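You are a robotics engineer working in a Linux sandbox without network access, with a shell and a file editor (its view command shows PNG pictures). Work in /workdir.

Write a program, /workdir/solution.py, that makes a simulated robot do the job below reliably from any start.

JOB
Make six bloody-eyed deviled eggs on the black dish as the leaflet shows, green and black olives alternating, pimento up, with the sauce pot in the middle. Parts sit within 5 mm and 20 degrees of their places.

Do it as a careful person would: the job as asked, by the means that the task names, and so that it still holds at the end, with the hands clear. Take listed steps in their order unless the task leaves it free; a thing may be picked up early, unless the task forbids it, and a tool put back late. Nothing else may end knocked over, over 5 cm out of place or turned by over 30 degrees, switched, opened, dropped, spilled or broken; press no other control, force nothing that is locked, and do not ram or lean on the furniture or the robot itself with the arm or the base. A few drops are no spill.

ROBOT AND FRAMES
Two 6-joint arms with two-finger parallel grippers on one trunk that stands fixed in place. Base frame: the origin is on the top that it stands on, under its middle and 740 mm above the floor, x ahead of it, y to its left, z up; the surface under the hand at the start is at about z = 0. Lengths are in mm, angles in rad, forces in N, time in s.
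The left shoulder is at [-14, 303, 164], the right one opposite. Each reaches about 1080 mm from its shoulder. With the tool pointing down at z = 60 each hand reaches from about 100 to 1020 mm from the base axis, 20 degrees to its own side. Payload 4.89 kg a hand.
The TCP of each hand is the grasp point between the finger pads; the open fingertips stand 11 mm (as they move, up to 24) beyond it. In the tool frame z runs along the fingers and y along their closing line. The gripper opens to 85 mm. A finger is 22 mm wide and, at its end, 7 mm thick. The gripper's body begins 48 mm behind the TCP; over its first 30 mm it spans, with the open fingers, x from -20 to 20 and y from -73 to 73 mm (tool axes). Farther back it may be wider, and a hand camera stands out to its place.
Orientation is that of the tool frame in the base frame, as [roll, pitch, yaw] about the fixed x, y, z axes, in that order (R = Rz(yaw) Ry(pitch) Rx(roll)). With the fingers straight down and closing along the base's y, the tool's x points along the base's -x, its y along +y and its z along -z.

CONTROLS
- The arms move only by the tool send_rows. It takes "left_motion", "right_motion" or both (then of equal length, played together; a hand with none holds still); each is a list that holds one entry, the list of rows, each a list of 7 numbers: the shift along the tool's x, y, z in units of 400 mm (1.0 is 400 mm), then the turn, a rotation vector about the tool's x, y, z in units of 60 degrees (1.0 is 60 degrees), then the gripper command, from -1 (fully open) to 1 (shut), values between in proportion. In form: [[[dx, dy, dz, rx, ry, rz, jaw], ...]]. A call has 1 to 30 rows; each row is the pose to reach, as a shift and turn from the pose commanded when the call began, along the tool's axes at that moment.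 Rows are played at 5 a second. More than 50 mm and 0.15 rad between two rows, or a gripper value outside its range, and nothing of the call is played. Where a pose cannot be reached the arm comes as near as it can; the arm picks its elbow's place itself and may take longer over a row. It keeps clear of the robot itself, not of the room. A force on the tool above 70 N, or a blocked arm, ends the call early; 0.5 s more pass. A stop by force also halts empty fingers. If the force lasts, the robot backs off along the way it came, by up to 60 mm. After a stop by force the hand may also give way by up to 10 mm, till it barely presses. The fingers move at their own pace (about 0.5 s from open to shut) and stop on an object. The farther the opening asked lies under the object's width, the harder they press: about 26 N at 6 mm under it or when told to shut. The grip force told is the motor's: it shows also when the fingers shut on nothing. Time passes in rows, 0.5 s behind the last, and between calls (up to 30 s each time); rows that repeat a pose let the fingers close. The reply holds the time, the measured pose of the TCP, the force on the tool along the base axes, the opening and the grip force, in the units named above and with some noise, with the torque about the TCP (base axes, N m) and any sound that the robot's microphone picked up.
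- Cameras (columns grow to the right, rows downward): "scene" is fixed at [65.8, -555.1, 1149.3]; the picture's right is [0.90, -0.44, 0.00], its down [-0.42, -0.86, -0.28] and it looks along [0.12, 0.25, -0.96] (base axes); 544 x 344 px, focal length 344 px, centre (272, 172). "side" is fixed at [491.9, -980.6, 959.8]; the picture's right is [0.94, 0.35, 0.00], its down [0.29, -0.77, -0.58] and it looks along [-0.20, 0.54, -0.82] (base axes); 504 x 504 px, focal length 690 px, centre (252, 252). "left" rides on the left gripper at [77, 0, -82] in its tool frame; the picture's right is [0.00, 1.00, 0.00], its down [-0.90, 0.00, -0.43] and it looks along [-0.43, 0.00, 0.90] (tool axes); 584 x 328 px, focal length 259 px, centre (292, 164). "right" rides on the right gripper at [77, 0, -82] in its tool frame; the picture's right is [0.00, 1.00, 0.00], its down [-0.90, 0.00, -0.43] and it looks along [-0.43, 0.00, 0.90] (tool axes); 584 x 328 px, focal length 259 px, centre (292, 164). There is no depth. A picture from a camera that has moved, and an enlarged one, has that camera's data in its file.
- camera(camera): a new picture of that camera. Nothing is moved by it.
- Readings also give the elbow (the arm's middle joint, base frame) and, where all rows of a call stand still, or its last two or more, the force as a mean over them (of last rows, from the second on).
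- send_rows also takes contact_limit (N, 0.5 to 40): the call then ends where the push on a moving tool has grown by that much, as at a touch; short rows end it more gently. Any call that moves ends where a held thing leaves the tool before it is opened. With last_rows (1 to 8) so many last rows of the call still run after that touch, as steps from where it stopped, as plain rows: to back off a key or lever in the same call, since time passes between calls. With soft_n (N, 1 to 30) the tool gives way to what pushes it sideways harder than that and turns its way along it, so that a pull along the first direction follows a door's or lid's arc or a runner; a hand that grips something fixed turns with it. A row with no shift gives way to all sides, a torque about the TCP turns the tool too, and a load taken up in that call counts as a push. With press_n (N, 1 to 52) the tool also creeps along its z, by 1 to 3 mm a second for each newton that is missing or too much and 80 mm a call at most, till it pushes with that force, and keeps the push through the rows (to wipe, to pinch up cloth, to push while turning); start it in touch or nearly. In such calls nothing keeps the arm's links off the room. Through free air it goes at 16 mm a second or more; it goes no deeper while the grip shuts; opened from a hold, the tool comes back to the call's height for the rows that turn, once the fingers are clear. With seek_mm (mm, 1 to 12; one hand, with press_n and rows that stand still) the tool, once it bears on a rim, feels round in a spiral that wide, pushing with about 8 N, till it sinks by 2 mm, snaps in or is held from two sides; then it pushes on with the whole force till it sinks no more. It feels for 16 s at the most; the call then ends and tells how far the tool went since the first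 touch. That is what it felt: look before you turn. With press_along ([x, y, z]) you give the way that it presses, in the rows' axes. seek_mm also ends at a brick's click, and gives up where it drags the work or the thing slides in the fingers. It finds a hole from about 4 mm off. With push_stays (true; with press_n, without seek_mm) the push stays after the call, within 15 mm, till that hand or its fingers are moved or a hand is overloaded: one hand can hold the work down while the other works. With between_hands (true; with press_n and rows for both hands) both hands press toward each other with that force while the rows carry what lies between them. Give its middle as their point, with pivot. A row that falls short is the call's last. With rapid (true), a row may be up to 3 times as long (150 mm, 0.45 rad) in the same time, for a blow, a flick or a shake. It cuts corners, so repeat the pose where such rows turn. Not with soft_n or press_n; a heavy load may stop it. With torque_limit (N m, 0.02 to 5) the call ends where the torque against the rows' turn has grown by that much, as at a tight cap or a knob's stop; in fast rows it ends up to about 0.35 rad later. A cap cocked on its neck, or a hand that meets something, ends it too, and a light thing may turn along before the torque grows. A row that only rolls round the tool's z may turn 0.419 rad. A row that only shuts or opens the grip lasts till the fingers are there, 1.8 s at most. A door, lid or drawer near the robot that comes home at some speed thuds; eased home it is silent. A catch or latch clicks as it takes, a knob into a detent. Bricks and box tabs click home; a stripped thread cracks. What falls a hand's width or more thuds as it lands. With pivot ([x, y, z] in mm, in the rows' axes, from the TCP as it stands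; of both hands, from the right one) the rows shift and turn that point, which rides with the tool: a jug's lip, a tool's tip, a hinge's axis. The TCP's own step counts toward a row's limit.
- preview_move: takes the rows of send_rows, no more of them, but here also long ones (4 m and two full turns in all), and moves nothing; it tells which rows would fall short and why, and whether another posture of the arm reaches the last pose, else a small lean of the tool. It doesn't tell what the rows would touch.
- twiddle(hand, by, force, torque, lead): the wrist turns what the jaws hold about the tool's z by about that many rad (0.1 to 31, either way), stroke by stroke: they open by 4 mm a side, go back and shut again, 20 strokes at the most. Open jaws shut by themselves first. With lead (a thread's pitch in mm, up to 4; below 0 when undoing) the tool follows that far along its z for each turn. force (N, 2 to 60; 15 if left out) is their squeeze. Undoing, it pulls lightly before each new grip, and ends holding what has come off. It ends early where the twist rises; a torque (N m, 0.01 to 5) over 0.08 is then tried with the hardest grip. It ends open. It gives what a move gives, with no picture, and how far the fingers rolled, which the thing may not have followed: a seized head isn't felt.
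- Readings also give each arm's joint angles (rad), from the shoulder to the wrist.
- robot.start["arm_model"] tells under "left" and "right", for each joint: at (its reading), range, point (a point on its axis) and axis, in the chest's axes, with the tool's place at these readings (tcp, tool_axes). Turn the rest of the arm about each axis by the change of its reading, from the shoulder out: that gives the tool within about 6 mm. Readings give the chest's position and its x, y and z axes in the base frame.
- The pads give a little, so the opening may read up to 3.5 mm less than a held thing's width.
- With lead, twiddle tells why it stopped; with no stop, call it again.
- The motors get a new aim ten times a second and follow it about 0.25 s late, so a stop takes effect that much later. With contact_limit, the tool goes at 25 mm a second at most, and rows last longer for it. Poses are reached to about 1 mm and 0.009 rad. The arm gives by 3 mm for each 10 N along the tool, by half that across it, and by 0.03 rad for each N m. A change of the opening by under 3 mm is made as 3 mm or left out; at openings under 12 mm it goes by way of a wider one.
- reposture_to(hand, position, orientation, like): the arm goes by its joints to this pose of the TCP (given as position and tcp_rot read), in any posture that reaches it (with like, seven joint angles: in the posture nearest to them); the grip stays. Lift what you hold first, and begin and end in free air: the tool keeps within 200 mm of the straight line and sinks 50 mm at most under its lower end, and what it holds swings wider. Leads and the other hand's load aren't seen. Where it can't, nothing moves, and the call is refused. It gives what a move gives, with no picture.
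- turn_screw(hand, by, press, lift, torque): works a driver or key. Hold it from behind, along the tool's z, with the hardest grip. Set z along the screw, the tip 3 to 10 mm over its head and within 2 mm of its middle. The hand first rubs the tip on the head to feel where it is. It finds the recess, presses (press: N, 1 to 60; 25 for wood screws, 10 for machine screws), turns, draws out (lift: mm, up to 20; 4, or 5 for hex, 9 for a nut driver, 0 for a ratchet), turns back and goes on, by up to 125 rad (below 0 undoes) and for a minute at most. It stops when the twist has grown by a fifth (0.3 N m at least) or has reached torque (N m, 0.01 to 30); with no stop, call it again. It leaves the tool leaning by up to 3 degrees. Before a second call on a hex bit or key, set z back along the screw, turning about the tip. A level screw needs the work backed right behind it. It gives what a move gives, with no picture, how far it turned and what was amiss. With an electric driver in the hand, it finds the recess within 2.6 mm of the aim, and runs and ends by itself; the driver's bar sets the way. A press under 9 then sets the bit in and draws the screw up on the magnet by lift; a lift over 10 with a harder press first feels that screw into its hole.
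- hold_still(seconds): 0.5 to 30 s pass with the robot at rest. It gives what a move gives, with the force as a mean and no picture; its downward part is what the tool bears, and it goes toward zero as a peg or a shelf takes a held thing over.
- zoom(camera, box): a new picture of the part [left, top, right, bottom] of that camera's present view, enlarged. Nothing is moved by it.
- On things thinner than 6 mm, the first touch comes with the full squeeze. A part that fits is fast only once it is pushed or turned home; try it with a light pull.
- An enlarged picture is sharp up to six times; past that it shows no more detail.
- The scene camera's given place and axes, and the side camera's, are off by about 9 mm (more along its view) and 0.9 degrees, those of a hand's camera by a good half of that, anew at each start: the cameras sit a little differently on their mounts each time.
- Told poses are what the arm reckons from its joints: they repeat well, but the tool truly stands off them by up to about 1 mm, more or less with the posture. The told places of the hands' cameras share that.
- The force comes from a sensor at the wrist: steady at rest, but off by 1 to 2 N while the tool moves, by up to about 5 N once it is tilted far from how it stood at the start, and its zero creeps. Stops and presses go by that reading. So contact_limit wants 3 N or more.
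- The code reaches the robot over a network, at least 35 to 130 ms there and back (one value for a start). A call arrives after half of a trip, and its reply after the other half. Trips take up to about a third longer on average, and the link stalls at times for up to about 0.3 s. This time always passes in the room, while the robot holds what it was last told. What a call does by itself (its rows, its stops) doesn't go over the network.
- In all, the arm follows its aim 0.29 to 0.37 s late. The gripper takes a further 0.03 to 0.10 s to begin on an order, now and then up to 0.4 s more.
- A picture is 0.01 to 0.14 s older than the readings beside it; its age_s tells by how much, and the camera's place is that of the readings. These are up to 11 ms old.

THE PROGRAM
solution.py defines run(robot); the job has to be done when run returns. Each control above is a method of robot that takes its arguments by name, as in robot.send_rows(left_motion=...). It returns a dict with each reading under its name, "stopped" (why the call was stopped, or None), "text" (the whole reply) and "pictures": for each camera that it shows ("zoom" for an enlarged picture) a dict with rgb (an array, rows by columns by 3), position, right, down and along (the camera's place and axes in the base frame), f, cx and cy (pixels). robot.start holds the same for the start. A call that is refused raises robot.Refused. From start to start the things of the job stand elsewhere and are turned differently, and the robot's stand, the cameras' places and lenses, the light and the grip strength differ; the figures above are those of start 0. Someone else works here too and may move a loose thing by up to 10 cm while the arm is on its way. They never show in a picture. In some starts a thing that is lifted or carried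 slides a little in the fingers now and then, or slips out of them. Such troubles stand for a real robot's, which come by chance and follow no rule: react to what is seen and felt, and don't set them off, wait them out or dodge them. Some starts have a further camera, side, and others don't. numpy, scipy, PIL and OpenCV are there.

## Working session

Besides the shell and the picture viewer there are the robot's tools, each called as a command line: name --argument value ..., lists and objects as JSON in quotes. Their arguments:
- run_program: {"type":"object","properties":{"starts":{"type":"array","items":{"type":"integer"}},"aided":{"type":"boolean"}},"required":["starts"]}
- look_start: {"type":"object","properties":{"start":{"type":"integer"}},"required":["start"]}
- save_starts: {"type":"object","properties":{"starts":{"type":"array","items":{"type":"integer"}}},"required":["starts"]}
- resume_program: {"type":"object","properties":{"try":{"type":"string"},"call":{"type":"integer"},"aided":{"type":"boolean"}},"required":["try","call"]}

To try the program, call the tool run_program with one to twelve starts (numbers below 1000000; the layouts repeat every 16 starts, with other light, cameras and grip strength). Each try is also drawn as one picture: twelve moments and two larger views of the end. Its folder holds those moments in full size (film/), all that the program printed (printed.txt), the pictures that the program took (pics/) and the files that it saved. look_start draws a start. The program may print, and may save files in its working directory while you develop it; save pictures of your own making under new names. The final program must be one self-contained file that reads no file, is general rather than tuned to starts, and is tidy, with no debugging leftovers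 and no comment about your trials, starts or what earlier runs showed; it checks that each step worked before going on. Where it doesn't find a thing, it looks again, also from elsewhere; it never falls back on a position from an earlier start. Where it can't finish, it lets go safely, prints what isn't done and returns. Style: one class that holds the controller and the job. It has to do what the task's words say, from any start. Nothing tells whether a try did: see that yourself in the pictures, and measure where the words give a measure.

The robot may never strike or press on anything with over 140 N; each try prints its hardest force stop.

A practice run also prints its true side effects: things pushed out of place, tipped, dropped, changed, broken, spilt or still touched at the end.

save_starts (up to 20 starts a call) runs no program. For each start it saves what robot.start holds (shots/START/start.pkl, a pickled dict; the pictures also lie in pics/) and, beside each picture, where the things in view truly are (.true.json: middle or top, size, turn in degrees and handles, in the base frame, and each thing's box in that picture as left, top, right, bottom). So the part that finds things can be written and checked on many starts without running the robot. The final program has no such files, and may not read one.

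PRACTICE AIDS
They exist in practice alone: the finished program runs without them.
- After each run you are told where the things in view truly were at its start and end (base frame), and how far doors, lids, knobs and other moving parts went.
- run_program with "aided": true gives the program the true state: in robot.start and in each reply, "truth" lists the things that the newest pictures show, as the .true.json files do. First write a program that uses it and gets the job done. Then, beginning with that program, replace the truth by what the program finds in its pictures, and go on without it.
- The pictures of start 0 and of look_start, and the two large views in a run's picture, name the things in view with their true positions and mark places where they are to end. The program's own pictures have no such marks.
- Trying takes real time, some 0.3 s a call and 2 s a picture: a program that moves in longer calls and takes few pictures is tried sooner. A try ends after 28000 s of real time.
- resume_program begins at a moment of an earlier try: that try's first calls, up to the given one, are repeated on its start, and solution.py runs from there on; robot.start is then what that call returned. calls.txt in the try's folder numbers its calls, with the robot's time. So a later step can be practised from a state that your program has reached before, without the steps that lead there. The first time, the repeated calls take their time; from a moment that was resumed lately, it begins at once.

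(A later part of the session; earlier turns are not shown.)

```bash
cd /workdir && wc -l src/*.py && cat build.sh && cat src/a_head.py src/b_vision.py
```

```text
   80 src/a_head.py
  309 src/b_vision.py
   76 src/c_things.py
  162 src/d_arm.py
  592 src/e_job.py
   70 src/z_dev.py
 1289 total
#!/bin/bash
cd /workdir; cat src/[a-e]_*.py > solution.py
[ "$1" = final ] || cat src/z_dev.py >> solution.py
python3 -m py_compile solution.py && wc -l solution.py
"""Six bloody-eyed deviled eggs on the black dish, made with the right hand.

Lengths are in mm and angles in rad. A pose is a 4 x 4 matrix in the base frame. The frame of a
part lies in the middle of its top face, z up; that of an egg has x along its long axis.
"""
import functools
import itertools
from collections import namedtuple
from types import SimpleNamespace

import cv2
import numpy as np
from scipy import ndimage
from scipy.optimize import least_squares
from scipy.spatial import cKDTree
from scipy.spatial.transform import Rotation

UP = np.array([0.0, 0.0, 1.0])


# ---------------------------------------------------------------------------- poses

def pose(position=(0, 0, 0), rotation=None):
    result = np.eye(4)
    result[:3, 3] = position
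    if rotation is not None:
        result[:3, :3] = rotation
    return result


def shift(x=0.0, y=0.0, z=0.0):
    return pose((x, y, z))


def turn(x=0.0, y=0.0, z=0.0):
    return twist((0, 0, 0, x, y, z))


def twist(six):
    """The pose of a shift and a rotation vector."""
    return pose(six[:3], cv2.Rodrigues(np.array(six[3:], float))[0])


def untwist(frame):
    return np.r_[frame[:3, 3], Rotation.from_matrix(frame[:3, :3]).as_rotvec()]


def inverse(frame):
    return pose(-frame[:3, 3] @ frame[:3, :3], frame[:3, :3].T)


def carry(frame, points):
    return np.asarray(points, float) @ frame[:3, :3].T + frame[:3, 3]


def unit(vectors):
    return vectors / np.linalg.norm(vectors, axis=-1, keepdims=True)


def heading(frame):
    return np.arctan2(frame[1, 0], frame[0, 0])


def slant(frame):
    """The angle between a frame's z and the vertical."""
    return np.arccos(np.clip(frame[2, 2], -1, 1))


def gap(a, b):
    """The level distance between two poses."""
    return np.linalg.norm(a[:2, 3] - b[:2, 3])


def downward(yaw, lean):
    """A tool that points down. At yaw 0 its camera is on the -x side; a lean lifts that side."""
    return turn(z=yaw) @ turn(y=np.pi + lean)


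def ramp(values, low, high):
    return np.clip((values - low) / (high - low), 0, 1)


# ---------------------------------------------------------------------------- pictures

def make_view(picture, tool, hidden):
    """A hand camera's picture. hidden: convex bodies in the tool frame that block the sight."""
    told = pose(picture["position"], np.c_[picture["right"], picture["down"], picture["along"]])
    rgb = np.asarray(picture["rgb"], np.uint8)
    red, green, blue = cv2.split(np.log(cv2.GaussianBlur(rgb.astype(np.float32), (0, 0), 0.6) + 10))
    red, yellow, light = red - green, green - blue, (red + green + blue) / 3
    return SimpleNamespace(
        rgb=rgb, told=told, camera=told, tool=tool, hidden=hidden, free=None, f=picture["f"],
        centre=np.array([picture["cx"], picture["cy"]]) - 0.5, red=red, yellow=yellow, light=light,
        pink=np.clip(red, -0.05, 0.6), crimson=np.clip(red - 0.6 * yellow, -0.1, 0.5),
        amber=np.clip(yellow + np.minimum(red, 0.1) - 2 * np.maximum(red - 0.25, 0), 0.2, 1),
        dark=2 * np.clip(red, -0.2, 0) - light)


def mount_view(view, mount):
    """Corrects the camera's place by its mounting error and marks the pixels that see the room."""
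    view.camera = view.told @ mount
    view.free = np.ones(view.light.shape, np.float32)
    for body in view.hidden:
        corners = np.round(project(view, carry(view.tool, body))).astype(np.int32)
        cv2.fillConvexPoly(view.free, cv2.convexHull(corners), 0)
    return view


def project(view, points):
    local = carry(inverse(view.camera), points)
    return local[..., :2] / np.maximum(local[..., 2:], 1) * view.f + view.centre


def sight_line(view, pixel):
    return view.camera[:3, :3] @ unit(np.r_[(pixel - view.centre) / view.f, 1])


def sample(image, pixels, border=cv2.BORDER_REPLICATE):
    flat = np.clip(pixels, -9999, 9999).astype(np.float32).reshape(len(pixels), -1, 2)
    values = cv2.remap(image, flat, None, cv2.INTER_LINEAR, borderMode=border)
    return values.reshape(pixels.shape[:-1] + image.shape[2:])


def visible(view, pixels):
    return sample(view.free, pixels, cv2.BORDER_CONSTANT) > 0.99


# An outline is an edge of a thing: its points, its outward normals, the colour channel that shows
# it, the sign of the step outwards (0: either), and the slopes of the line of sight towards the
# normal between which it can be seen.
Outline = namedtuple("Outline", "points normals channel sign slopes")


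def ring(a, b, z, channel, sign=0, slopes=(-9, 9), count=48):
    angles = np.linspace(0, 2 * np.pi, count, endpoint=False)
    cos, sin = np.cos(angles), np.sin(angles)
    return Outline(np.c_[a * cos, b * sin, np.full(count, z)],
                   unit(np.c_[b * cos, a * sin, np.zeros(count)]), channel, sign, slopes)


def moved(outlines, frame):
    return [line._replace(points=carry(frame, line.points), normals=line.normals @ frame[:3, :3].T)
            for line in outlines]


LEAST_STEP = {"light": 0.05, "red": 0.08, "yellow": 0.1}


def trace(view, line, frame, reach):
    """Seeks the picture's edge near each point of an outline that is in sight.

    Gives for each point: itself, the way across the edge, how far that way the edge lies, whether
    there is one, and the size of a pixel there.
    """
    points, normals = carry(frame, line.points), line.normals @ frame[:3, :3].T
    back = view.camera[:3, 3] - points
    rise = back @ frame[:3, 2]
    slope = np.sum(back * normals, axis=1) / np.maximum(rise, 1e-6)
    seen = (rise > 0.15 * np.linalg.norm(back, axis=1)) & (slope > line.slopes[0])
    seen &= (slope < line.slopes[1]) & visible(view, project(view, points))
    if not seen.any():
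        return np.zeros((0, 9))
    along = np.cross(frame[:3, 2], normals[seen])
    across = unit(np.cross(along, back[seen]))
    pixel = max(np.mean(-back[seen] @ view.camera[:3, 2]) / view.f, 0.15)
    reach = max(reach, 1.5 * pixel)
    steps = np.arange(-int(reach / pixel) - 4, int(reach / pixel) + 5) * pixel
    comb = (points[seen, None, None] + steps[:, None, None] * across[:, None, None]
            + np.array([-1.5, 0, 1.5])[:, None] * pixel * along[:, None, None])
    profile = sample(getattr(view, line.channel), project(view, comb)).mean(axis=2)
    step = 3.5 * ndimage.gaussian_filter1d(profile, 1.1, axis=1, order=1, mode="nearest")
    step = line.sign * step if line.sign else np.abs(step)
    before, here, after = step[:, 2:-4], step[:, 3:-3], step[:, 4:-2]
    peak = (here >= before) & (here > after) & (here > LEAST_STEP[line.channel])
    merit = peak * np.sqrt(np.abs(here)) * np.exp(-(steps[3:-3] / reach) ** 2)
    best = np.arange(len(merit)), merit.argmax(axis=1)
    bend = np.maximum(2 * here[best] - before[best] - after[best], 1e-6)
    offset = steps[3:-3][best[1]] + pixel * np.clip((after - before)[best] / (2 * bend), -1, 1)
    return np.c_[line.points[seen], across, offset, peak[best], np.full(len(offset), pixel)]


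def agreement(edges):
    """The share of traced points whose edge lies where the outline says."""
    if len(edges) < 12:
        return 0.0
    return np.mean((edges[:, 7] > 0) & (np.abs(edges[:, 6]) < 0.35 + 0.6 * edges[:, 8]))


def trace_all(views, outlines, frame, reach):
    return np.vstack([trace(view, line, frame, reach) for view in views for line in outlines])


def fit(views, outlines, start, slack, reaches=(4, 3, 2, 1.2, 1)):
    """Moves a thing from start till its outlines lie on the pictures' edges.

    slack: how far it may plausibly be off along and about its own axes.
    Gives the pose and the agreement there.
    """
    frame, stiffness = start, np.diag(1 / np.square(slack))
    for reach in reaches:
        edges = trace_all(views, outlines, frame, reach)
        edges = edges[edges[:, 7] > 0]
        points, across = edges[:, :3], edges[:, 3:6]
        goal = np.sum(carry(frame, points) * across, axis=1) + edges[:, 6]
        for tolerance in (reach, 0.6 * reach, 0.35 * reach, 0.25 * reach):
            error = goal - np.sum(carry(frame, points) * across, axis=1)
            local = across @ frame[:3, :3]
            slopes = np.c_[local, np.cross(points, local)]
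            weights = 2 / (1 + (error / np.maximum(tolerance, edges[:, 8])) ** 2) ** 2
            strain = untwist(inverse(frame) @ start)
            frame = frame @ twist(np.linalg.solve(
                slopes.T * weights @ slopes + stiffness,
                slopes.T @ (weights * error) + stiffness @ strain))
    return frame, agreement(trace_all(views, outlines, frame, 1.5))


# A pattern is a thing's colour seen from above: the channel, the half axes of ovals on which it is
# high and of those on which it is low, the least contrast between them, and the cell of the search.
Pattern = namedtuple("Pattern", "channel high low least cell")


@functools.lru_cache(maxsize=None)
def oval(a, b, count=32):
    return ring(a, b, 0, None, count=count).points


def contrast(view, pattern, frame):
    """How well a pattern shows at a pose; None where most of it is out of sight."""
    levels = []
    for size in pattern.high + pattern.low:
        pixels = project(view, carry(frame, oval(*size)))
        seen = visible(view, pixels)
        if seen.mean() < 0.55:
            return None
        values = sample(getattr(view, pattern.channel), pixels)[seen]
        levels.append(np.percentile(values, 30 if size in pattern.high else 70))
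    return min(levels[:len(pattern.high)]) - max(levels[len(pattern.high):])


def plan_view(view, channel, low, high, z, cell):
    """A channel laid out on the level plane at z, with the points that its cells stand for."""
    x, y = np.meshgrid(*(np.arange(a, b, cell) for a, b in zip(low, high)), indexing="ij")
    points = np.dstack([x, y, np.full_like(x, z)])
    pixels = project(view, points)
    return sample(getattr(view, channel), pixels), visible(view, pixels), points


def spot(view, pattern, z, middle, radius):
    """The places within radius of middle where one picture shows a pattern: [(contrast, pose)]."""
    half = int(max(max(pattern.low)) / pattern.cell) + 2
    margin = radius + half * pattern.cell
    under = view.camera[:2, 3] + 0.5 * view.camera[:2, 2] * view.camera[2, 3]
    low = np.maximum(np.subtract(middle, margin), under - 1.4 * view.camera[2, 3])
    high = np.minimum(np.add(middle, margin), under + 1.4 * view.camera[2, 3])
    if np.any(high - low < 2 * half * pattern.cell):
        return []
    image, seen, points = plan_view(view, pattern.channel, low, high, z, pattern.cell)
    if not seen.any():
        return []
    image[~seen] = np.median(image[seen])

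    def response(yaw):
        kernel = np.zeros((2 * half + 1, 2 * half + 1), np.float32)
        for sizes, sign in ((pattern.high, 1), (pattern.low, -1)):
            for size in sizes:
                cells = np.round(carry(turn(z=yaw), oval(*size, 96))[:, :2] / pattern.cell)
                np.add.at(kernel, tuple(cells.astype(int).T + half), sign / 96 / len(sizes))
        return cv2.filter2D(image, -1, kernel, borderType=cv2.BORDER_REPLICATE)

    is_round = all(a == b for a, b in pattern.high)
    yaws = np.arange(1 if is_round else 8) * np.pi / 8
    scores = np.array([response(yaw) for yaw in yaws])
    score = cv2.GaussianBlur(scores.max(axis=0), (0, 0), 0.8)
    peaks = score == cv2.dilate(score, np.ones((half, half), np.uint8))
    peaks &= (score > pattern.least) & (np.linalg.norm(points[..., :2] - middle, axis=2) < radius)
    found = []
    for i, j in zip(*np.nonzero(peaks)):
        frame = pose(points[i, j]) @ turn(z=yaws[scores[:, i, j].argmax()])
        found.append((contrast(view, pattern, frame) or 0, frame))
    return [(value, frame) for value, frame in found if value > pattern.least]


def sight(views, pattern, z, middle, radius):
    """The things that show a pattern in two or more pictures, best first: [(weight, pose)].

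    Their height comes from where the lines of sight meet.
    """
    spots = [(value, k, frame) for k, view in enumerate(views)
             for value, frame in spot(view, pattern, z, middle, radius)]
    spots.sort(key=lambda entry: -entry[0])
    things = []
    while spots:
        first = spots[0][2]
        near = [gap(frame, first) < 10 + 2 * pattern.cell for _, _, frame in spots]
        group = {k: (value, frame) for (value, k, frame), close in zip(spots[::-1], near[::-1]) if close}
        spots = [entry for entry, close in zip(spots, near) if not close]
        if len(group) < 2:
            continue
        normal, goal = 1e-3 * np.outer(UP, UP), 1e-3 * z * UP
        for k, (_, frame) in group.items():
            ray = unit(frame[:3, 3] - views[k].camera[:3, 3])
            normal = normal + np.eye(3) - np.outer(ray, ray)
            goal = goal + frame[:3, 3] - ray * (ray @ frame[:3, 3])
        things.append((sum(value for value, _ in group.values()),
                       pose(np.linalg.solve(normal, goal), first[:3, :3])))
    return sorted(things, key=lambda thing: -thing[0])


def singly(pairs):
    return [view for pair in pairs for view in pair]


def stereo_points(first, second):
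    """The points that two pictures agree on; the second is taken to the right of the first."""
    baseline = second.camera[:3, 3] - first.camera[:3, 3]
    right = unit(baseline)
    down = unit(np.cross(first.camera[:3, 2], right))
    common = pose(first.camera[:3, 3], np.c_[right, down, np.cross(right, down)])
    lens = np.array([[first.f, 0, first.centre[0]], [0, first.f, first.centre[1]], [0, 0, 1]])
    size, most = first.light.shape[::-1], 112
    images, free, slopes = [], [], []
    for view in (first, second):
        warp = lens @ common[:3, :3].T @ view.camera[:3, :3] @ np.linalg.inv(lens)
        image = cv2.warpPerspective(cv2.GaussianBlur(view.rgb, (0, 0), 0.6), warp, size,
                                    borderMode=cv2.BORDER_REPLICATE)
        images.append(cv2.copyMakeBorder(image, 0, 0, most, 0, cv2.BORDER_CONSTANT))
        free.append(cv2.warpPerspective(cv2.erode(view.free, np.ones((9, 9))), warp, size))
        grey = np.log(cv2.cvtColor(image, cv2.COLOR_RGB2GRAY).astype(np.float32) + 20)
        slopes.append(cv2.Sobel(grey, -1, 1, 0) / 8)
    matcher = cv2.StereoSGBM_create(0, most, 5, P1=600, P2=4000, disp12MaxDiff=1, uniquenessRatio=12,
                                    speckleWindowSize=60, speckleRange=1, mode=cv2.STEREO_SGBM_MODE_HH4)
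    disparity = matcher.compute(*images)[:, most:] / 16
    rows, columns = np.indices(disparity.shape)
    partner = np.dstack([columns - disparity, rows])
    here, there = slopes[0], sample(slopes[1], partner)
    both, own, other = (cv2.blur(product, (7, 7)) for product in (here * there, here ** 2, there ** 2))
    good = (disparity > 8) & (np.abs(here) > 0.02) & (both > 0.8 * np.sqrt(np.abs(own * other)))
    good &= (free[0] > 0.99) & (sample(free[1], partner) > 0.99) & (partner[..., 0] > 4)
    rays = np.c_[columns[good], rows[good], np.ones(good.sum())] @ np.linalg.inv(lens).T
    return carry(common, rays * (first.f * np.linalg.norm(baseline) / disparity[good])[:, None])


def standing_points(pair):
    """The points of a stereo pair that surely lie above the table and the flat things on it."""
    points = stereo_points(*pair)
    first, second = (view.camera[:3, 3] for view in pair)
    blur = np.sum((points - first) ** 2, axis=1) / (pair[0].f * np.linalg.norm(second - first))
    points = points[(points[:, 2] > 13 + 0.5 * blur) & (points[:, 2] < 400)]
    return points[cKDTree(points).query_ball_point(points, 6, return_length=True) >= 4]


def columns(clouds):
    """Points that fill the room under what two of the clouds, or a wide patch of one, show."""
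    trees = [cKDTree(cloud) for cloud in clouds]
    kept = [np.zeros((0, 3))]
    for cloud in filter(len, clouds):
        witnesses = sum(np.isfinite(tree.query(cloud, distance_upper_bound=8)[0]) for tree in trees)
        cells = tuple(((cloud - cloud.min(axis=0)) // 12).astype(int).T)
        filled = np.zeros(np.max(cells, axis=1) + 1, bool)
        filled[cells] = True
        patches = ndimage.label(filled, np.ones((3, 3, 3)))[0]
        wide = np.bincount(patches.ravel())[patches[cells]] > 40
        kept.append(cloud[(witnesses > 1) | wide & (cloud[:, 2] > 45)])
    tops = {}
    for x, y, z in sorted(np.vstack(kept).tolist(), key=lambda point: point[2]):
        cell = 5 if z < 60 else 10
        tops[round(x / cell) * cell, round(y / cell) * cell] = z
    return np.reshape([(x, y, z) for (x, y), top in tops.items()
                       for z in np.arange(top, 0, -12 - top / 20)], (-1, 3))


def solve_mount(sightings, places):
    """The camera's mounting error that lets the lines of sight to each thing meet.

    sightings: (view, the thing's number, its pixel). Gives the mount and the typical miss in mm.
    """
    def misses(unknown):
        mount, points = twist(unknown[:6]), unknown[6:].reshape(-1, 3)
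        result = []
        for view, number, pixel in sightings:
            local = carry(inverse(view.told @ mount), points[number])
            result.append(local[:2] - local[2] * (pixel - view.centre) / view.f)
        return np.concatenate(result)

    start = np.r_[np.zeros(6), np.ravel(places)]
    spread = np.r_[5, 5, 5, 0.01, 0.01, 0.01, np.full(len(start) - 6, 20)]
    best = least_squares(lambda unknown: np.r_[misses(unknown) / 0.25, (unknown - start) / spread],
                         start, x_scale=spread, loss="cauchy", f_scale=2, max_nfev=40).x
    return twist(best[:6]), np.median(np.abs(misses(best)))
```

```bash
cd /workdir && cat src/c_things.py src/d_arm.py
```

```text
# ---------------------------------------------------------------------------- the things

# size: length, width and height. rim and hollow: its outlines; what is put into it hides the second.
# rise: how far its top stands over that of what it sits in. The pads bear on it at contact below its
# top, their lowest corner reaches depth below it, and they shut by squeeze more than its width.
Kind = namedtuple("Kind", "name size rim hollow patterns rise contact depth squeeze")

EGG = Kind("egg half", (55, 42, 20),
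           [ring(24.6, 18.25, 0, "red", 1), ring(27, 20.5, 0, "red", -1, (-9, 0.1))],
           [ring(14.05, 14.05, 0, "light"), ring(8.45, 8.45, -8.5, "light", 0, (-9, 0.4), 24)],
           [Pattern("pink", [(25.8, 19.4)], [(19.5, 15), (32, 26)], 0.02, 2)]
           + [Pattern("pink", [band], [(5, 5), (34, 30)], 0.08, 2.5)
              for band in ((25, 15), (21.5, 18.5))],
           rise=13, contact=2, depth=10, squeeze=2.9)
YOLK = Kind("yolk", (29, 29, 22),
            [ring(13, 13, 0, "light", count=24)],
            [ring(10.35, 10.35, 0, "light"), ring(8.1, 8.1, -4.5, "light", 0, (-9, 0.2))],
            [Pattern("amber", [(4, 4), (10.5, 10.5)], [(20, 20)], 0.15, 2)],
            rise=14, contact=4, depth=12, squeeze=2.9)
OLIVE = Kind("olive", (18, 18, 14),
             [ring(4.15, 4.15, 0, "red", -1, count=24), ring(8.83, 8.83, -0.5, "light")], [],
             [Pattern("pink", [(1.5, 1.5)], [(7, 7), (11, 11)], 0.1, 1.2)],
             rise=9, contact=2, depth=7.5, squeeze=2)
POT = Kind("sauce pot", (46, 46, 36),
           [ring(23, 23, 0, "light", -1), ring(19.9, 19.9, 0, "light", 1),
            ring(19.6, 19.6, -6.2, "red", -1, (-9, -0.05))], [],
           [Pattern("crimson", [(6, 6), (14, 14)], [(27, 27)], 0.12, 2.5)],
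           rise=29, contact=2, depth=18, squeeze=6)

DISH_RADIUS, DISH_TOP = 110, 15
DISH_PATTERN = Pattern("dark", [(38, 38), (98, 98)], [(122, 122)], 0.1, 4)
DISH_RIM = [ring(108.6, 108.6, 0, "light", 0, (-9, 0), 96), ring(109, 109, -12, "light", 0, (0.1, 9), 96)]
DISH_MIDDLE = [ring(21.4, 21.4, 0, "light")]
WELL = [ring(25.2, 19.3, 0, "light", count=32), ring(16.5, 12.6, -7, "light", 0, (-9, 0.7), 24)]
WELLS = [turn(z=k * np.pi / 3) @ shift(68) for k in range(6)]


def hull(kind, frame):
    """Points on a part's outside."""
    length, width, height = kind.size
    rings = [share * oval(length / 2, width / 2) - z * height * UP
             for share, z in ((0.3, 0), (0.7, 0), (1, 0), (0.95, 0.4), (0.6, 1))]
    return carry(frame, np.vstack(rings))


def nearest(views, point, count):
    """The pictures that show a point largest."""
    showing = [view for view in views if visible(view, project(view, np.array([point])))[0]]
    return sorted(showing, key=lambda view: np.linalg.norm(view.camera[:3, 3] - point) / view.f)[:count]


def measure(views, kind, guess, enough):
    """The pose of a part near guess, level or askew, and the agreement there."""
    outlines, slack = kind.rim + kind.hollow, (6, 6, 6, 0.3, 0.3, 0.5 if kind is EGG else 0.01)
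    best = fit(views, outlines, guess, slack, (6, 4, 3, 2, 1.2, 1))
    for tip, side in itertools.product((0.4, 0.75), np.arange(8) * np.pi / 4):
        if best[1] > enough:
            break
        start = pose(guess[:3, 3]) @ turn(tip * np.cos(side), tip * np.sin(side)) @ turn(z=heading(guess))
        best = max(best, fit(views, outlines, start, slack), key=lambda result: result[1])
    return best


def levelled(kind, frame):
    """The pose without a slant that is too small to be told from none."""
    if slant(frame) * kind.size[0] < 3.6:
        return pose(frame[:3, 3]) @ turn(z=heading(frame))
    return frame


def tint(views, frame):
    """How yellow the flesh round an olive's pimento is."""
    flesh = carry(frame, oval(6.5, 6.5))
    return np.median([np.median(sample(view.yellow, project(view, flesh))) for view in views] or [0])


# ---------------------------------------------------------------------------- the right arm

SHOULDER = np.array([60.0, -420.0, 164.0])
UPPER_ARM, FOREARM, SIDE_STEP, WRIST, HAND = 425, 392, 134, 100, 242
LINK_RADIUS = 55
WIDE_OPEN = 85
ROW_UNITS = np.array([400, 400, 400, np.pi / 3, np.pi / 3, np.pi / 3])
ROOMY = 25

# The robot's own fixed bodies: the ends and the radius of each.
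TRUNK = [((0, 0, 0), (0, 0, 55), 50), ((-70, 0, 80), (55, 0, 85), 38), ((-5, 0, 95), (-130, 0, 500), 24),
         ((60, -420, 0), (60, -420, 20), 76), ((60, -420, 20), (60, -420, 220), 60)]


def wrap(angle):
    return (angle + np.pi) % (2 * np.pi) - np.pi


def radius(frame):
    return np.linalg.norm(frame[:2, 3] - SHOULDER[:2])


def bearing(point):
    return np.arctan2(point[1] - SHOULDER[1], point[0] - SHOULDER[0])


def posture(tool):
    """How the arm stands, elbow up, with the TCP at a pose; None where it cannot.

    Gives the turn of its base, the roll of its hand, how much further the elbow could fold before
    the arm met itself, and the ends of its links.
    """
    wrist = tool[:3, 3] - HAND * tool[:3, 2]
    reach = np.linalg.norm((wrist - SHOULDER)[:2])
    if reach < SIDE_STEP + 40:
        return None
    swing = bearing(wrist) - np.arcsin(SIDE_STEP / reach)
    out, side = turn(z=swing)[:3, :2].T
    axis = unit(np.cross(tool[:3, 2], side))
    knuckle = wrist - WRIST * axis
    ahead, high = (knuckle - SHOULDER) @ out, knuckle[2] - SHOULDER[2]
    cosine = (ahead ** 2 + high ** 2 - UPPER_ARM ** 2 - FOREARM ** 2) / (2 * UPPER_ARM * FOREARM)
    if not -1 < cosine < 0.95:
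        return None
    bend = np.arccos(cosine)
    lift = np.arctan2(ahead, high) - np.arctan2(FOREARM * np.sin(bend), UPPER_ARM + FOREARM * cosine)
    pitch = lift + bend + np.pi / 2 - np.arctan2(axis @ out, axis[2])
    sway = np.arccos(tool[:3, 2] @ side)
    roll = np.arctan2(tool[:3, 0] @ np.cross(axis, tool[:3, 2]), -tool[:3, 0] @ axis)
    spare = min(2.74, 2.62 + 0.3 * (pitch - 1.8) + 0.4 * max(sway - 1.7, 0)) - bend
    if spare < 0 or abs(roll) > 2.98 or abs(swing) > 2.9 or abs(sway - np.pi / 2) > 1.2:
        return None
    elbow = SHOULDER + UPPER_ARM * (np.sin(lift) * out + np.cos(lift) * UP)
    links = [(wrist + 70 * tool[:3, 2], wrist - 10 * tool[:3, 2]), (wrist, knuckle),
             (knuckle, knuckle - 145 * side), (knuckle - SIDE_STEP * side, elbow)]
    return SimpleNamespace(swing=swing, roll=roll, spare=spare, links=links)


def fingertip(opening):
    """How far the fingers reach beyond the TCP."""
    return 24 - 57.15 * (1 - np.sqrt(1 - ((opening / 2 - 5.2) / 57.15) ** 2))


def hand_boxes(opening):
    """The half of the hand on the tool's +y side, pad first, as low and high corners of boxes."""
    pad, tip = opening / 2, fingertip(opening)
    return np.array([((-11, pad, tip - 38), (11, pad + 7.5, tip)),
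                     ((-14, pad + 2, tip - 42), (14, pad + 16, tip - 17)),
                     ((-21, pad - 5, tip - 64), (21, pad + 32, tip - 36)),
                     ((-24, 0, -100), (24, 77, -48)),
                     ((-44, 0, -160), (44, 48, -72)),
                     ((44, 0, -128), (112, 28, -66))])


def corners(boxes):
    """The corners of such boxes and of their mirror images."""
    half = np.where(np.indices((2, 2, 2)).reshape(3, 8).T, boxes[:, 1:], boxes[:, :1])
    return np.vstack([half, half * (1, -1, 1)])


def trunk_points():
    rings = []
    for first, last, size in TRUNK:
        frame = Rotation.align_vectors([np.subtract(last, first)], [UP])[0].as_matrix()
        rings += [middle + oval(size, size) @ frame.T for middle in np.linspace(first, last, 24)]
    return np.vstack(rings)


def clearance(tool, boxes, obstacles, wall, working=False):
    """The least distance, up to ROOMY, from hand and arm to the obstacles, the table and the wall.

    A working hand may come close to whatever lies under its fingertips.
    """
    arm = posture(tool)
    if arm is None:
        return -ROOMY
    hand = carry(tool, corners(boxes)).reshape(-1, 3)
    low, high = hand.min(axis=0), hand.max(axis=0)
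    room = min(ROOMY, wall - high[0], (ROOMY if working else 1) * low[2])
    near = obstacles.data[obstacles.query_ball_point((low + high) / 2, np.linalg.norm(high - low) / 2 + ROOMY)]
    floor = low - (ROOMY, ROOMY, 0.5 if working else ROOMY)
    near = near[np.all((near > floor) & (near < high + ROOMY), axis=1)]
    if len(near):
        local = carry(inverse(tool), near)[:, None]
        local[..., 1] = np.abs(local[..., 1])
        outside = np.maximum(np.maximum(boxes[:, 0] - local, local - boxes[:, 1]), 0)
        room = min(room, np.sqrt(np.min(np.sum(outside ** 2, axis=2))))
    spine = np.vstack([np.linspace(first, last, 8) for first, last in arm.links])
    apart = obstacles.query(spine, distance_upper_bound=LINK_RADIUS + ROOMY)[0].min()
    return min(room, min(apart, wall - spine[:, 0].max(), spine[:, 2].min()) - LINK_RADIUS)


def sweep(start, goal, step):
    """Poses up to step apart that lead from start to goal, swinging round the shoulder."""
    def polar(tool):
        yaw = np.arctan2(-tool[0, 1], tool[1, 1])
        arm = posture(tool)
        about = arm.swing - arm.roll if arm else bearing(tool[:3, 3]) - 0.6
        lean = untwist(inverse(downward(yaw, 0)) @ tool)[3:]
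        return np.r_[bearing(tool[:3, 3]), radius(tool), tool[2, 3], about + wrap(yaw - about), lean]

    first, last = polar(start), polar(goal)
    change = last - first
    length = np.linalg.norm((change[0] * max(first[1], last[1]), change[1], change[2]))
    angle = abs(change[3]) + np.linalg.norm(change[4:])
    count = int(max(length / step, angle / min(0.14, step / 100))) + 1
    return [shift(*SHOULDER[:2]) @ shift(r * np.cos(a), r * np.sin(a), z) @ downward(yaw, 0) @ turn(*lean)
            for a, r, z, yaw, *lean in np.linspace(first, last, count + 1)[1:]]


def detours(start, goal):
    """The corners of ways from start to goal: straight, then ever higher, also by the middle ring."""
    def at(tool, z, reach=None):
        level = unit(tool[:2, 3] - SHOULDER[:2]) * (reach or radius(tool))
        return pose((*(SHOULDER[:2] + level), z), tool[:3, :3])

    yield [start, goal]
    for z in max(start[2, 3], goal[2, 3]) + np.array([0, 30, 80, 160, 280]):
        yield [start, at(start, z), at(goal, z), goal]
        yield [start, at(start, z), at(start, z, 330), at(goal, z, 330), at(goal, z), goal]


def grips(kind):
    """The ways to hold a part, handiest first: the tool in the part's frame, the width and a cost."""
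    length, width, _ = kind.size
    result = []
    for angle, lean, less in itertools.product(
            np.arange(0, 360, 15), (0, 9, -9, 18, -18, 26, -26, 33, -33, 40, -40), (0, 3)):
        angle, lean = np.radians(angle), np.radians(lean)
        across = np.hypot(length * np.sin(angle), width * np.cos(angle))
        aside = 5 * np.clip(lean / 0.35, -1, 1)
        margin = (kind.depth - less - kind.contact - (11 - abs(aside)) * np.sin(abs(lean))) / np.cos(lean)
        cost = 2 * abs(lean) + 0.5 * less
        if length > width:
            cost += 0.3 * np.sin(angle) ** 2 + 2.5 * np.sqrt(abs(np.sin(2 * angle)))
        if margin > 2:
            tool = shift(z=-kind.contact) @ downward(angle, lean) @ shift(aside, 0, margin - fingertip(across))
            result.append(SimpleNamespace(tool=tool, width=across, cost=cost,
                                          family=(lean, less, angle if length > width else 0)))
    return sorted(result, key=lambda grip: grip.cost)
```

```bash
cd /workdir && sed -n 1,330p src/e_job.py
```

```text
# ---------------------------------------------------------------------------- the job

HOVER = 45
TABLE_MIDDLE, TABLE_RADIUS = np.array([330.0, -250.0]), 650

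# From where the table is surveyed: the TCP, the yaw and the lean.
STATIONS = ([((500, y, 470), 0, 0) for y in (-620, -290, 40)]
            + [((490, y, 340), 0, 0.25) for y in (140, -130, -400, -670)]
            + [(SHOULDER + (360 * np.cos(a), 360 * np.sin(a), 156), a, 0.5)
               for a in np.radians((-75, -35, 5, 45, 83))]
            + [((250, 150, 330), 0.7, 0.25)])

# From where the camera is calibrated: distance, yaw from the bearing, lean and the aim's side.
CALIBRATION = [(260, 0, 0.7, 0), (240, -1.2, 0.5, 0.4), (330, -2.2, -0.1, -0.4), (240, 0, 0.3, 0.6),
               (240, 0, 0.3, -0.6), (200, 0, 0.5, 0), (250, 1.2, 0.5, -0.4), (330, 2.2, -0.1, 0.4)]


def leaflet():
    """The places on the dish, in the order in which they are filled: one list for each step."""
    def places(kind, colour, supports):
        return [SimpleNamespace(kind=kind, colour=colour, below=below, part=None,
                                frame=below.frame @ shift(z=kind.rise)) for below in supports]

    hollows = [SimpleNamespace(frame=frame, part=None) for frame in WELLS + [pose()]]
    eggs = places(EGG, "", hollows[:6])
    yolks = places(YOLK, "", eggs)
    return [eggs, yolks, places(OLIVE, "green", yolks[::2]), places(OLIVE, "black", yolks[1::2]),
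            places(POT, "", hollows[6:])]


class DeviledEggMaker:
    """Surveys the table, then puts the parts on the dish one by one.

    A step that does not go as planned raises RuntimeError; the job then looks again and goes on.
    """

    def __init__(self, robot):
        self.robot = robot
        self.reading = robot.start
        self.opening = WIDE_OPEN
        first = make_view(robot.start["pictures"]["right"], self.tool(), [])
        self.camera = inverse(first.tool) @ first.told
        self.focal, self.frame_size = first.f, np.array(first.light.shape[::-1])
        self.mount = pose()
        self.trunk = trunk_points()
        self.cloud = np.zeros((0, 3))
        self.wall = 650
        self.dish = None
        self.steps = leaflet()
        self.places = [place for step in self.steps for place in step]
        self.loose = []
        self.held = None
        self.greenness = 0.55

    # ------------------------------------------------------------------------ moving

    def tool(self, hand="right"):
        return pose(self.reading[hand + "_position"],
                    Rotation.from_euler("xyz", self.reading[hand + "_tcp_rot"]).as_matrix())

    def play(self, path, hand="right", **options):
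        """Plays poses as rows, till they end or are stopped."""
        jaw = 1 - 2 * float(self.opening) / WIDE_OPEN
        for first in range(0, len(path), 20):
            back = inverse(self.tool(hand))
            rows = [(untwist(back @ row) / ROW_UNITS).tolist() + [jaw] for row in path[first:first + 20]]
            self.reading = self.robot.send_rows(**{hand + "_motion": [rows]}, **options)
            if self.held and self.reading["right_grasp_force"] < 0.7:
                self.lose_hold()
            if self.reading["stopped"]:
                return

    def follow(self, path):
        self.play(path + path[-1:])
        miss = untwist(inverse(path[-1]) @ self.tool())
        if np.linalg.norm(miss[:3]) > 4 or np.linalg.norm(miss[3:]) > 0.04:
            raise RuntimeError(f"the hand did not arrive ({self.reading['stopped']})")

    def move(self, goal, step=25):
        self.follow(sweep(self.tool(), goal, step))

    def lower(self, goal, step):
        """Goes to goal, but stops at a touch; gives how far short it stopped."""
        self.play(sweep(self.tool(), goal, step), contact_limit=3.5)
        return np.linalg.norm((goal - self.tool())[:3, 3])

    def set_opening(self, opening):
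        self.opening = min(opening, WIDE_OPEN)
        self.play([self.tool()] * 3)

    def parts(self):
        return self.loose + [place.part for place in self.places if place.part]

    def obstacles(self, apart_from=None):
        points = [self.trunk, self.cloud]
        points += [hull(part.kind, part.pose) for part in self.parts() if part is not apart_from]
        if self.dish is not None:
            points += [carry(self.dish, oval(r, r, r)) for r in range(DISH_RADIUS, 0, -12)]
        return cKDTree(np.vstack(points))

    def boxes(self):
        """The hand as it is now, with what it holds."""
        if not self.held:
            return hand_boxes(self.opening)
        points = hull(self.held.kind, self.held.hold)
        return np.vstack([hand_boxes(self.opening), [(points.min(axis=0), points.max(axis=0))]])

    def travel(self, goal):
        """Goes to goal by the first way that keeps well clear of everything."""
        start, boxes, obstacles = self.tool(), self.boxes(), self.obstacles()
        ends = [(end[:3, 3], clearance(end, boxes, obstacles, self.wall)) for end in (start, goal)]

        def lack(row):
            wanted = min(18, *(room - 2 + 0.1 * np.linalg.norm(row[:3, 3] - end) for end, room in ends))
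            return wanted - clearance(row, boxes, obstacles, self.wall)

        best = (np.inf, None)
        for way in detours(start, goal):
            path = [goal]
            for here, there in zip(way, way[1:]):
                if not np.allclose(here, there):
                    path[-1:] = sweep(here, there, 30 if self.held else 40) + [there, goal]
            best = min(best, (max(map(lack, path)), path[:-2] or path), key=lambda entry: entry[0])
            if best[0] <= 0:
                break
        if best[0] > 10:
            raise RuntimeError("there is no clear way")
        self.follow(best[1])

    def is_free(self, tool, obstacles):
        return clearance(tool, self.boxes(), obstacles, self.wall) > 15

    def make_room(self):
        """Lifts both hands and takes the left one out of the way."""
        left = self.tool("left")
        stops = [left[:3, 3], (left[0, 3] - 30, left[1, 3], max(left[2, 3], 380)), (400, 520, 420)]
        path = []
        for here, there in zip(stops, stops[1:]):
            count = int(np.linalg.norm(np.subtract(there, here)) / 40) + 2
            path += [pose(point, left[:3, :3]) for point in np.linspace(here, there, count)]
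        self.play(path, "left")
        self.move(shift(z=max(380 - self.tool()[2, 3], 0)) @ self.tool(), 40)

    # ------------------------------------------------------------------------ seeing

    def picture(self, point=None, span=None, past_load=True):
        """The right camera's view, or as much of it as shows span mm round a point."""
        tool = self.tool()
        hidden = list(corners(hand_boxes(self.reading["right_opening"])[:3]))
        if self.held and past_load:
            hidden.append(hull(self.held.kind, self.held.hold))
        if point is None:
            picture = self.robot.camera(camera="right")["pictures"]["right"]
        else:
            x, y, depth = carry(inverse(tool @ self.camera @ self.mount), point)
            size = self.frame_size * np.clip(span * self.focal / depth / self.frame_size[1], 0.25, 1)
            corner = (self.frame_size - size) / 2 + np.array([x, y]) * self.focal / depth
            corner = np.clip(corner, 0, self.frame_size - size)
            box = np.round(np.r_[corner, corner + size]).astype(int).tolist()
            picture = self.robot.zoom(camera="right", box=box)["pictures"]["zoom"]
        return mount_view(make_view(picture, tool, hidden), self.mount)

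    def aimed(self, point, distance, yaw, lean, side=0.0):
        """The tool pose from which the camera sees a point clear of the fingers."""
        camera = downward(bearing(point) + yaw, lean) @ self.camera
        ray = camera[:3, :3] @ unit(np.array([side, -0.15, 1]))
        return pose(point - distance * ray, camera[:3, :3]) @ inverse(self.camera)

    def stereo_pair(self, tool, baseline, obstacles):
        """Two pictures from either side of a pose; None if there is no room for that."""
        left, right = tool @ shift(y=-baseline / 2), tool @ shift(y=baseline / 2)
        if not (self.is_free(left, obstacles) and self.is_free(right, obstacles)):
            return None
        backwards = gap(self.tool(), right) < gap(self.tool(), left)
        self.travel(right if backwards else left)
        first = self.picture()
        self.move(left if backwards else right)
        return (self.picture(), first) if backwards else (first, self.picture())

    def look_round(self, point, distance):
        """Stereo pairs of a point from two different sides."""
        obstacles, pairs = self.obstacles(), []
        poses = [self.aimed(point, distance * further, yaw, lean, side) for further, yaw, lean, side
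                 in itertools.product((1, 1.3, 1.7), (0, -0.6, 0.6, -1.3, 1.3), (0, 0.2, 0.45, 0.7),
                                      (0, -0.3, 0.3))]

        def ray(tool):
            return (tool @ self.camera)[:3, 3] - point

        while poses and len(pairs) < 2:
            now = self.tool()
            poses.sort(key=lambda tool: 3 * np.linalg.norm(ray(tool)) + 0.2 * gap(now, tool)
                       + 100 * np.linalg.norm(untwist(inverse(now) @ tool)[3:]))
            pair = None
            while poses and not pair:
                taken = poses.pop(0)
                pair = self.stereo_pair(taken, 0.17 * distance, obstacles)
            if pair:
                pairs.append(pair)
                poses = [tool for tool in poses if unit(ray(tool)) @ unit(ray(taken)) < 0.92]
        if not pairs:
            raise RuntimeError("there is no room to look")
        return pairs

    def survey(self, offset):
        """Takes a stereo pair at each station, keeping clear of what the earlier ones showed."""
        self.set_opening(WIDE_OPEN)
        pairs = []
        for position, yaw, lean in STATIONS:
            obstacles = self.obstacles()
            for rise in (0, 80, 160):
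                tool = shift(z=rise) @ pose(np.add(position, offset)) @ downward(yaw, lean)
                pair = self.stereo_pair(tool, 50, obstacles)
                if pair:
                    pairs.append(pair)
                    self.cloud = np.vstack([self.cloud, columns([standing_points(pair)])])
                    break
        return pairs

    def map_obstacles(self, pairs, middle, reach):
        """Adds what the pairs show near middle, apart from dish and parts, to the obstacles."""
        new = columns([standing_points(pair) for pair in pairs])
        cloud = np.vstack([self.cloud, new[np.linalg.norm(new[:, :2] - middle, axis=1) < reach]])
        self.cloud = cloud[np.linalg.norm(cloud[:, :2] - self.dish[:2, 3], axis=1) > DISH_RADIUS + 6]
        for part in self.parts():
            self.note(part)

    def note(self, part):
        """Takes a part out of the unknown obstacles; the room reaches at least to behind it."""
        beside = np.linalg.norm(self.cloud[:, :2] - part.pose[:2, 3], axis=1) > part.kind.size[0] / 2 + 9
        self.cloud = self.cloud[beside | (self.cloud[:, 2] > part.pose[2, 3] + 40)]
        self.wall = max(self.wall, part.pose[0, 3] + 85)

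    def calibrate(self, views):
        """Finds how the camera sits on its mount, from how yolks and olives look from all sides."""
        things = [(kind, frame) for kind in (YOLK, OLIVE)
                  for _, frame in self.candidates(views, kind, kind.patterns[0], TABLE_MIDDLE, TABLE_RADIUS, 0)[:6]]
        if len(things) < 4:
            raise RuntimeError("the tray is not to be seen")
        middle = np.median([frame[:3, 3] for _, frame in things], axis=0)
        obstacles, close = self.obstacles(), []
        for distance, yaw, lean, side in CALIBRATION:
            tool = self.aimed(middle, distance, yaw, lean, side)
            if self.is_free(tool, obstacles):
                self.travel(tool)
                close.append(self.picture(middle, 200))
        for _ in range(2):
            sightings = []
            for (number, (kind, frame)), view in itertools.product(enumerate(things), close + views[::2]):
                spots = spot(view, kind.patterns[0], kind.size[2] + 4, frame[:2, 3], 18)
                if spots:
                    start = max(spots, key=lambda entry: entry[0])[1]
                    found, agreed = fit([view], kind.rim + kind.hollow, start, (5, 5, 3, 1e-3, 1e-3, 1e-3))
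                    if agreed > 0.5:
                        sightings.append((view, number, project(view, found[:3, 3])))
            if len(sightings) < 25:
                raise RuntimeError("too little is seen to calibrate the camera")
            self.mount, miss = solve_mount(sightings, [frame[:3, 3] for _, frame in things])
            for view in close + views:
                mount_view(view, self.mount)
        if miss > 0.6:
            raise RuntimeError("the camera's calibration is unsure")
        return close

    def candidates(self, views, kind, pattern, middle, reach, least=0.38):
        """What shows a pattern and has a kind's outlines, and is not known yet; likeliest first."""
        height = kind.size[2]
        known = [part.pose for part in self.parts() if part.kind is kind]
        found = []
        for _, frame in sight(views, pattern, height + 3, middle, reach):
            levels = [contrast(view, pattern, frame) for view in views]
            level = np.median([value for value in levels if value is not None] or [0])
            if level > 0.8 * pattern.least and all(gap(frame, other) > 0.7 * kind.size[1] for other in known):
                found.append((level, frame))
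        ranked = []
        for level, frame in sorted(found, key=lambda entry: -entry[0])[:14]:
            on_dish = self.dish is not None and gap(frame, self.dish) < DISH_RADIUS
            frame[2, 3] = np.clip(frame[2, 3], height, height + (42 if on_dish else 9))
            enough = 0 if pattern is kind.patterns[0] else 0.55
            frame, agreed = measure(nearest(views, frame[:3, 3], 5), kind, frame, enough)
            if agreed >= least:
                ranked.append((agreed + 0.7 * level, frame))
        return sorted(ranked, key=lambda entry: -entry[0])

    def missing(self, kind):
        accounted = self.parts() + [self.held] * bool(self.held)
        return sum(place.kind is kind for place in self.places) - sum(part.kind is kind for part in accounted)

    def discover(self, views, middle, reach):
        """Adds the parts that the pictures show and that are not accounted for."""
        for kind in (EGG, YOLK, OLIVE, POT):
            for pattern in kind.patterns:
                wanted = self.missing(kind)
                if wanted > 0:
                    for _, frame in self.candidates(views, kind, pattern, middle, reach)[:wanted]:
                        part = SimpleNamespace(kind=kind, pose=frame, colour="", views=[])
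                        if kind is OLIVE:
                            part.tint = tint(nearest(views, frame[:3, 3], 8), frame)
                        self.loose.append(part)
                        self.note(part)
        olives = [part for part in self.parts() if part.kind is OLIVE]
        if len(olives) == 6 and not any(part.colour for part in olives):
            self.greenness = np.median([part.tint for part in olives])
        for part in olives:
            part.colour = part.colour or ("green" if part.tint > self.greenness else "black")

    def dish_outlines(self):
        """What is to be seen of the dish and the egg halves in it."""
        outlines = DISH_RIM + ([] if self.steps[-1][0].part else DISH_MIDDLE)
        for place in self.steps[0]:
            outlines = outlines + (moved(EGG.rim, place.part.seat) if place.part
                                   else moved(WELL, place.below.frame))
        return outlines

    def set_dish(self, frame):
        self.dish = frame
        for place in self.places:
            if place.part:
                place.part.pose = frame @ place.part.seat

    def find_dish(self, views, middle, reach):
        """Finds the dish in pictures, then measures it from close by."""
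        outlines, slack = self.dish_outlines(), (8, 8, 1, 1e-3, 1e-3, 0.1)
        former = 0 if self.dish is None else heading(self.dish)
        for _, frame in sight(views, DISH_PATTERN, DISH_TOP, middle, reach)[:3]:
            frame = shift(*frame[:2, 3], DISH_TOP)
            frame, _ = fit(nearest(views, frame[:3, 3], 5), DISH_RIM, frame, slack, (16, 12, 8, 5, 3, 2))
            close = singly(self.look_round(frame[:3, 3], 270))
```

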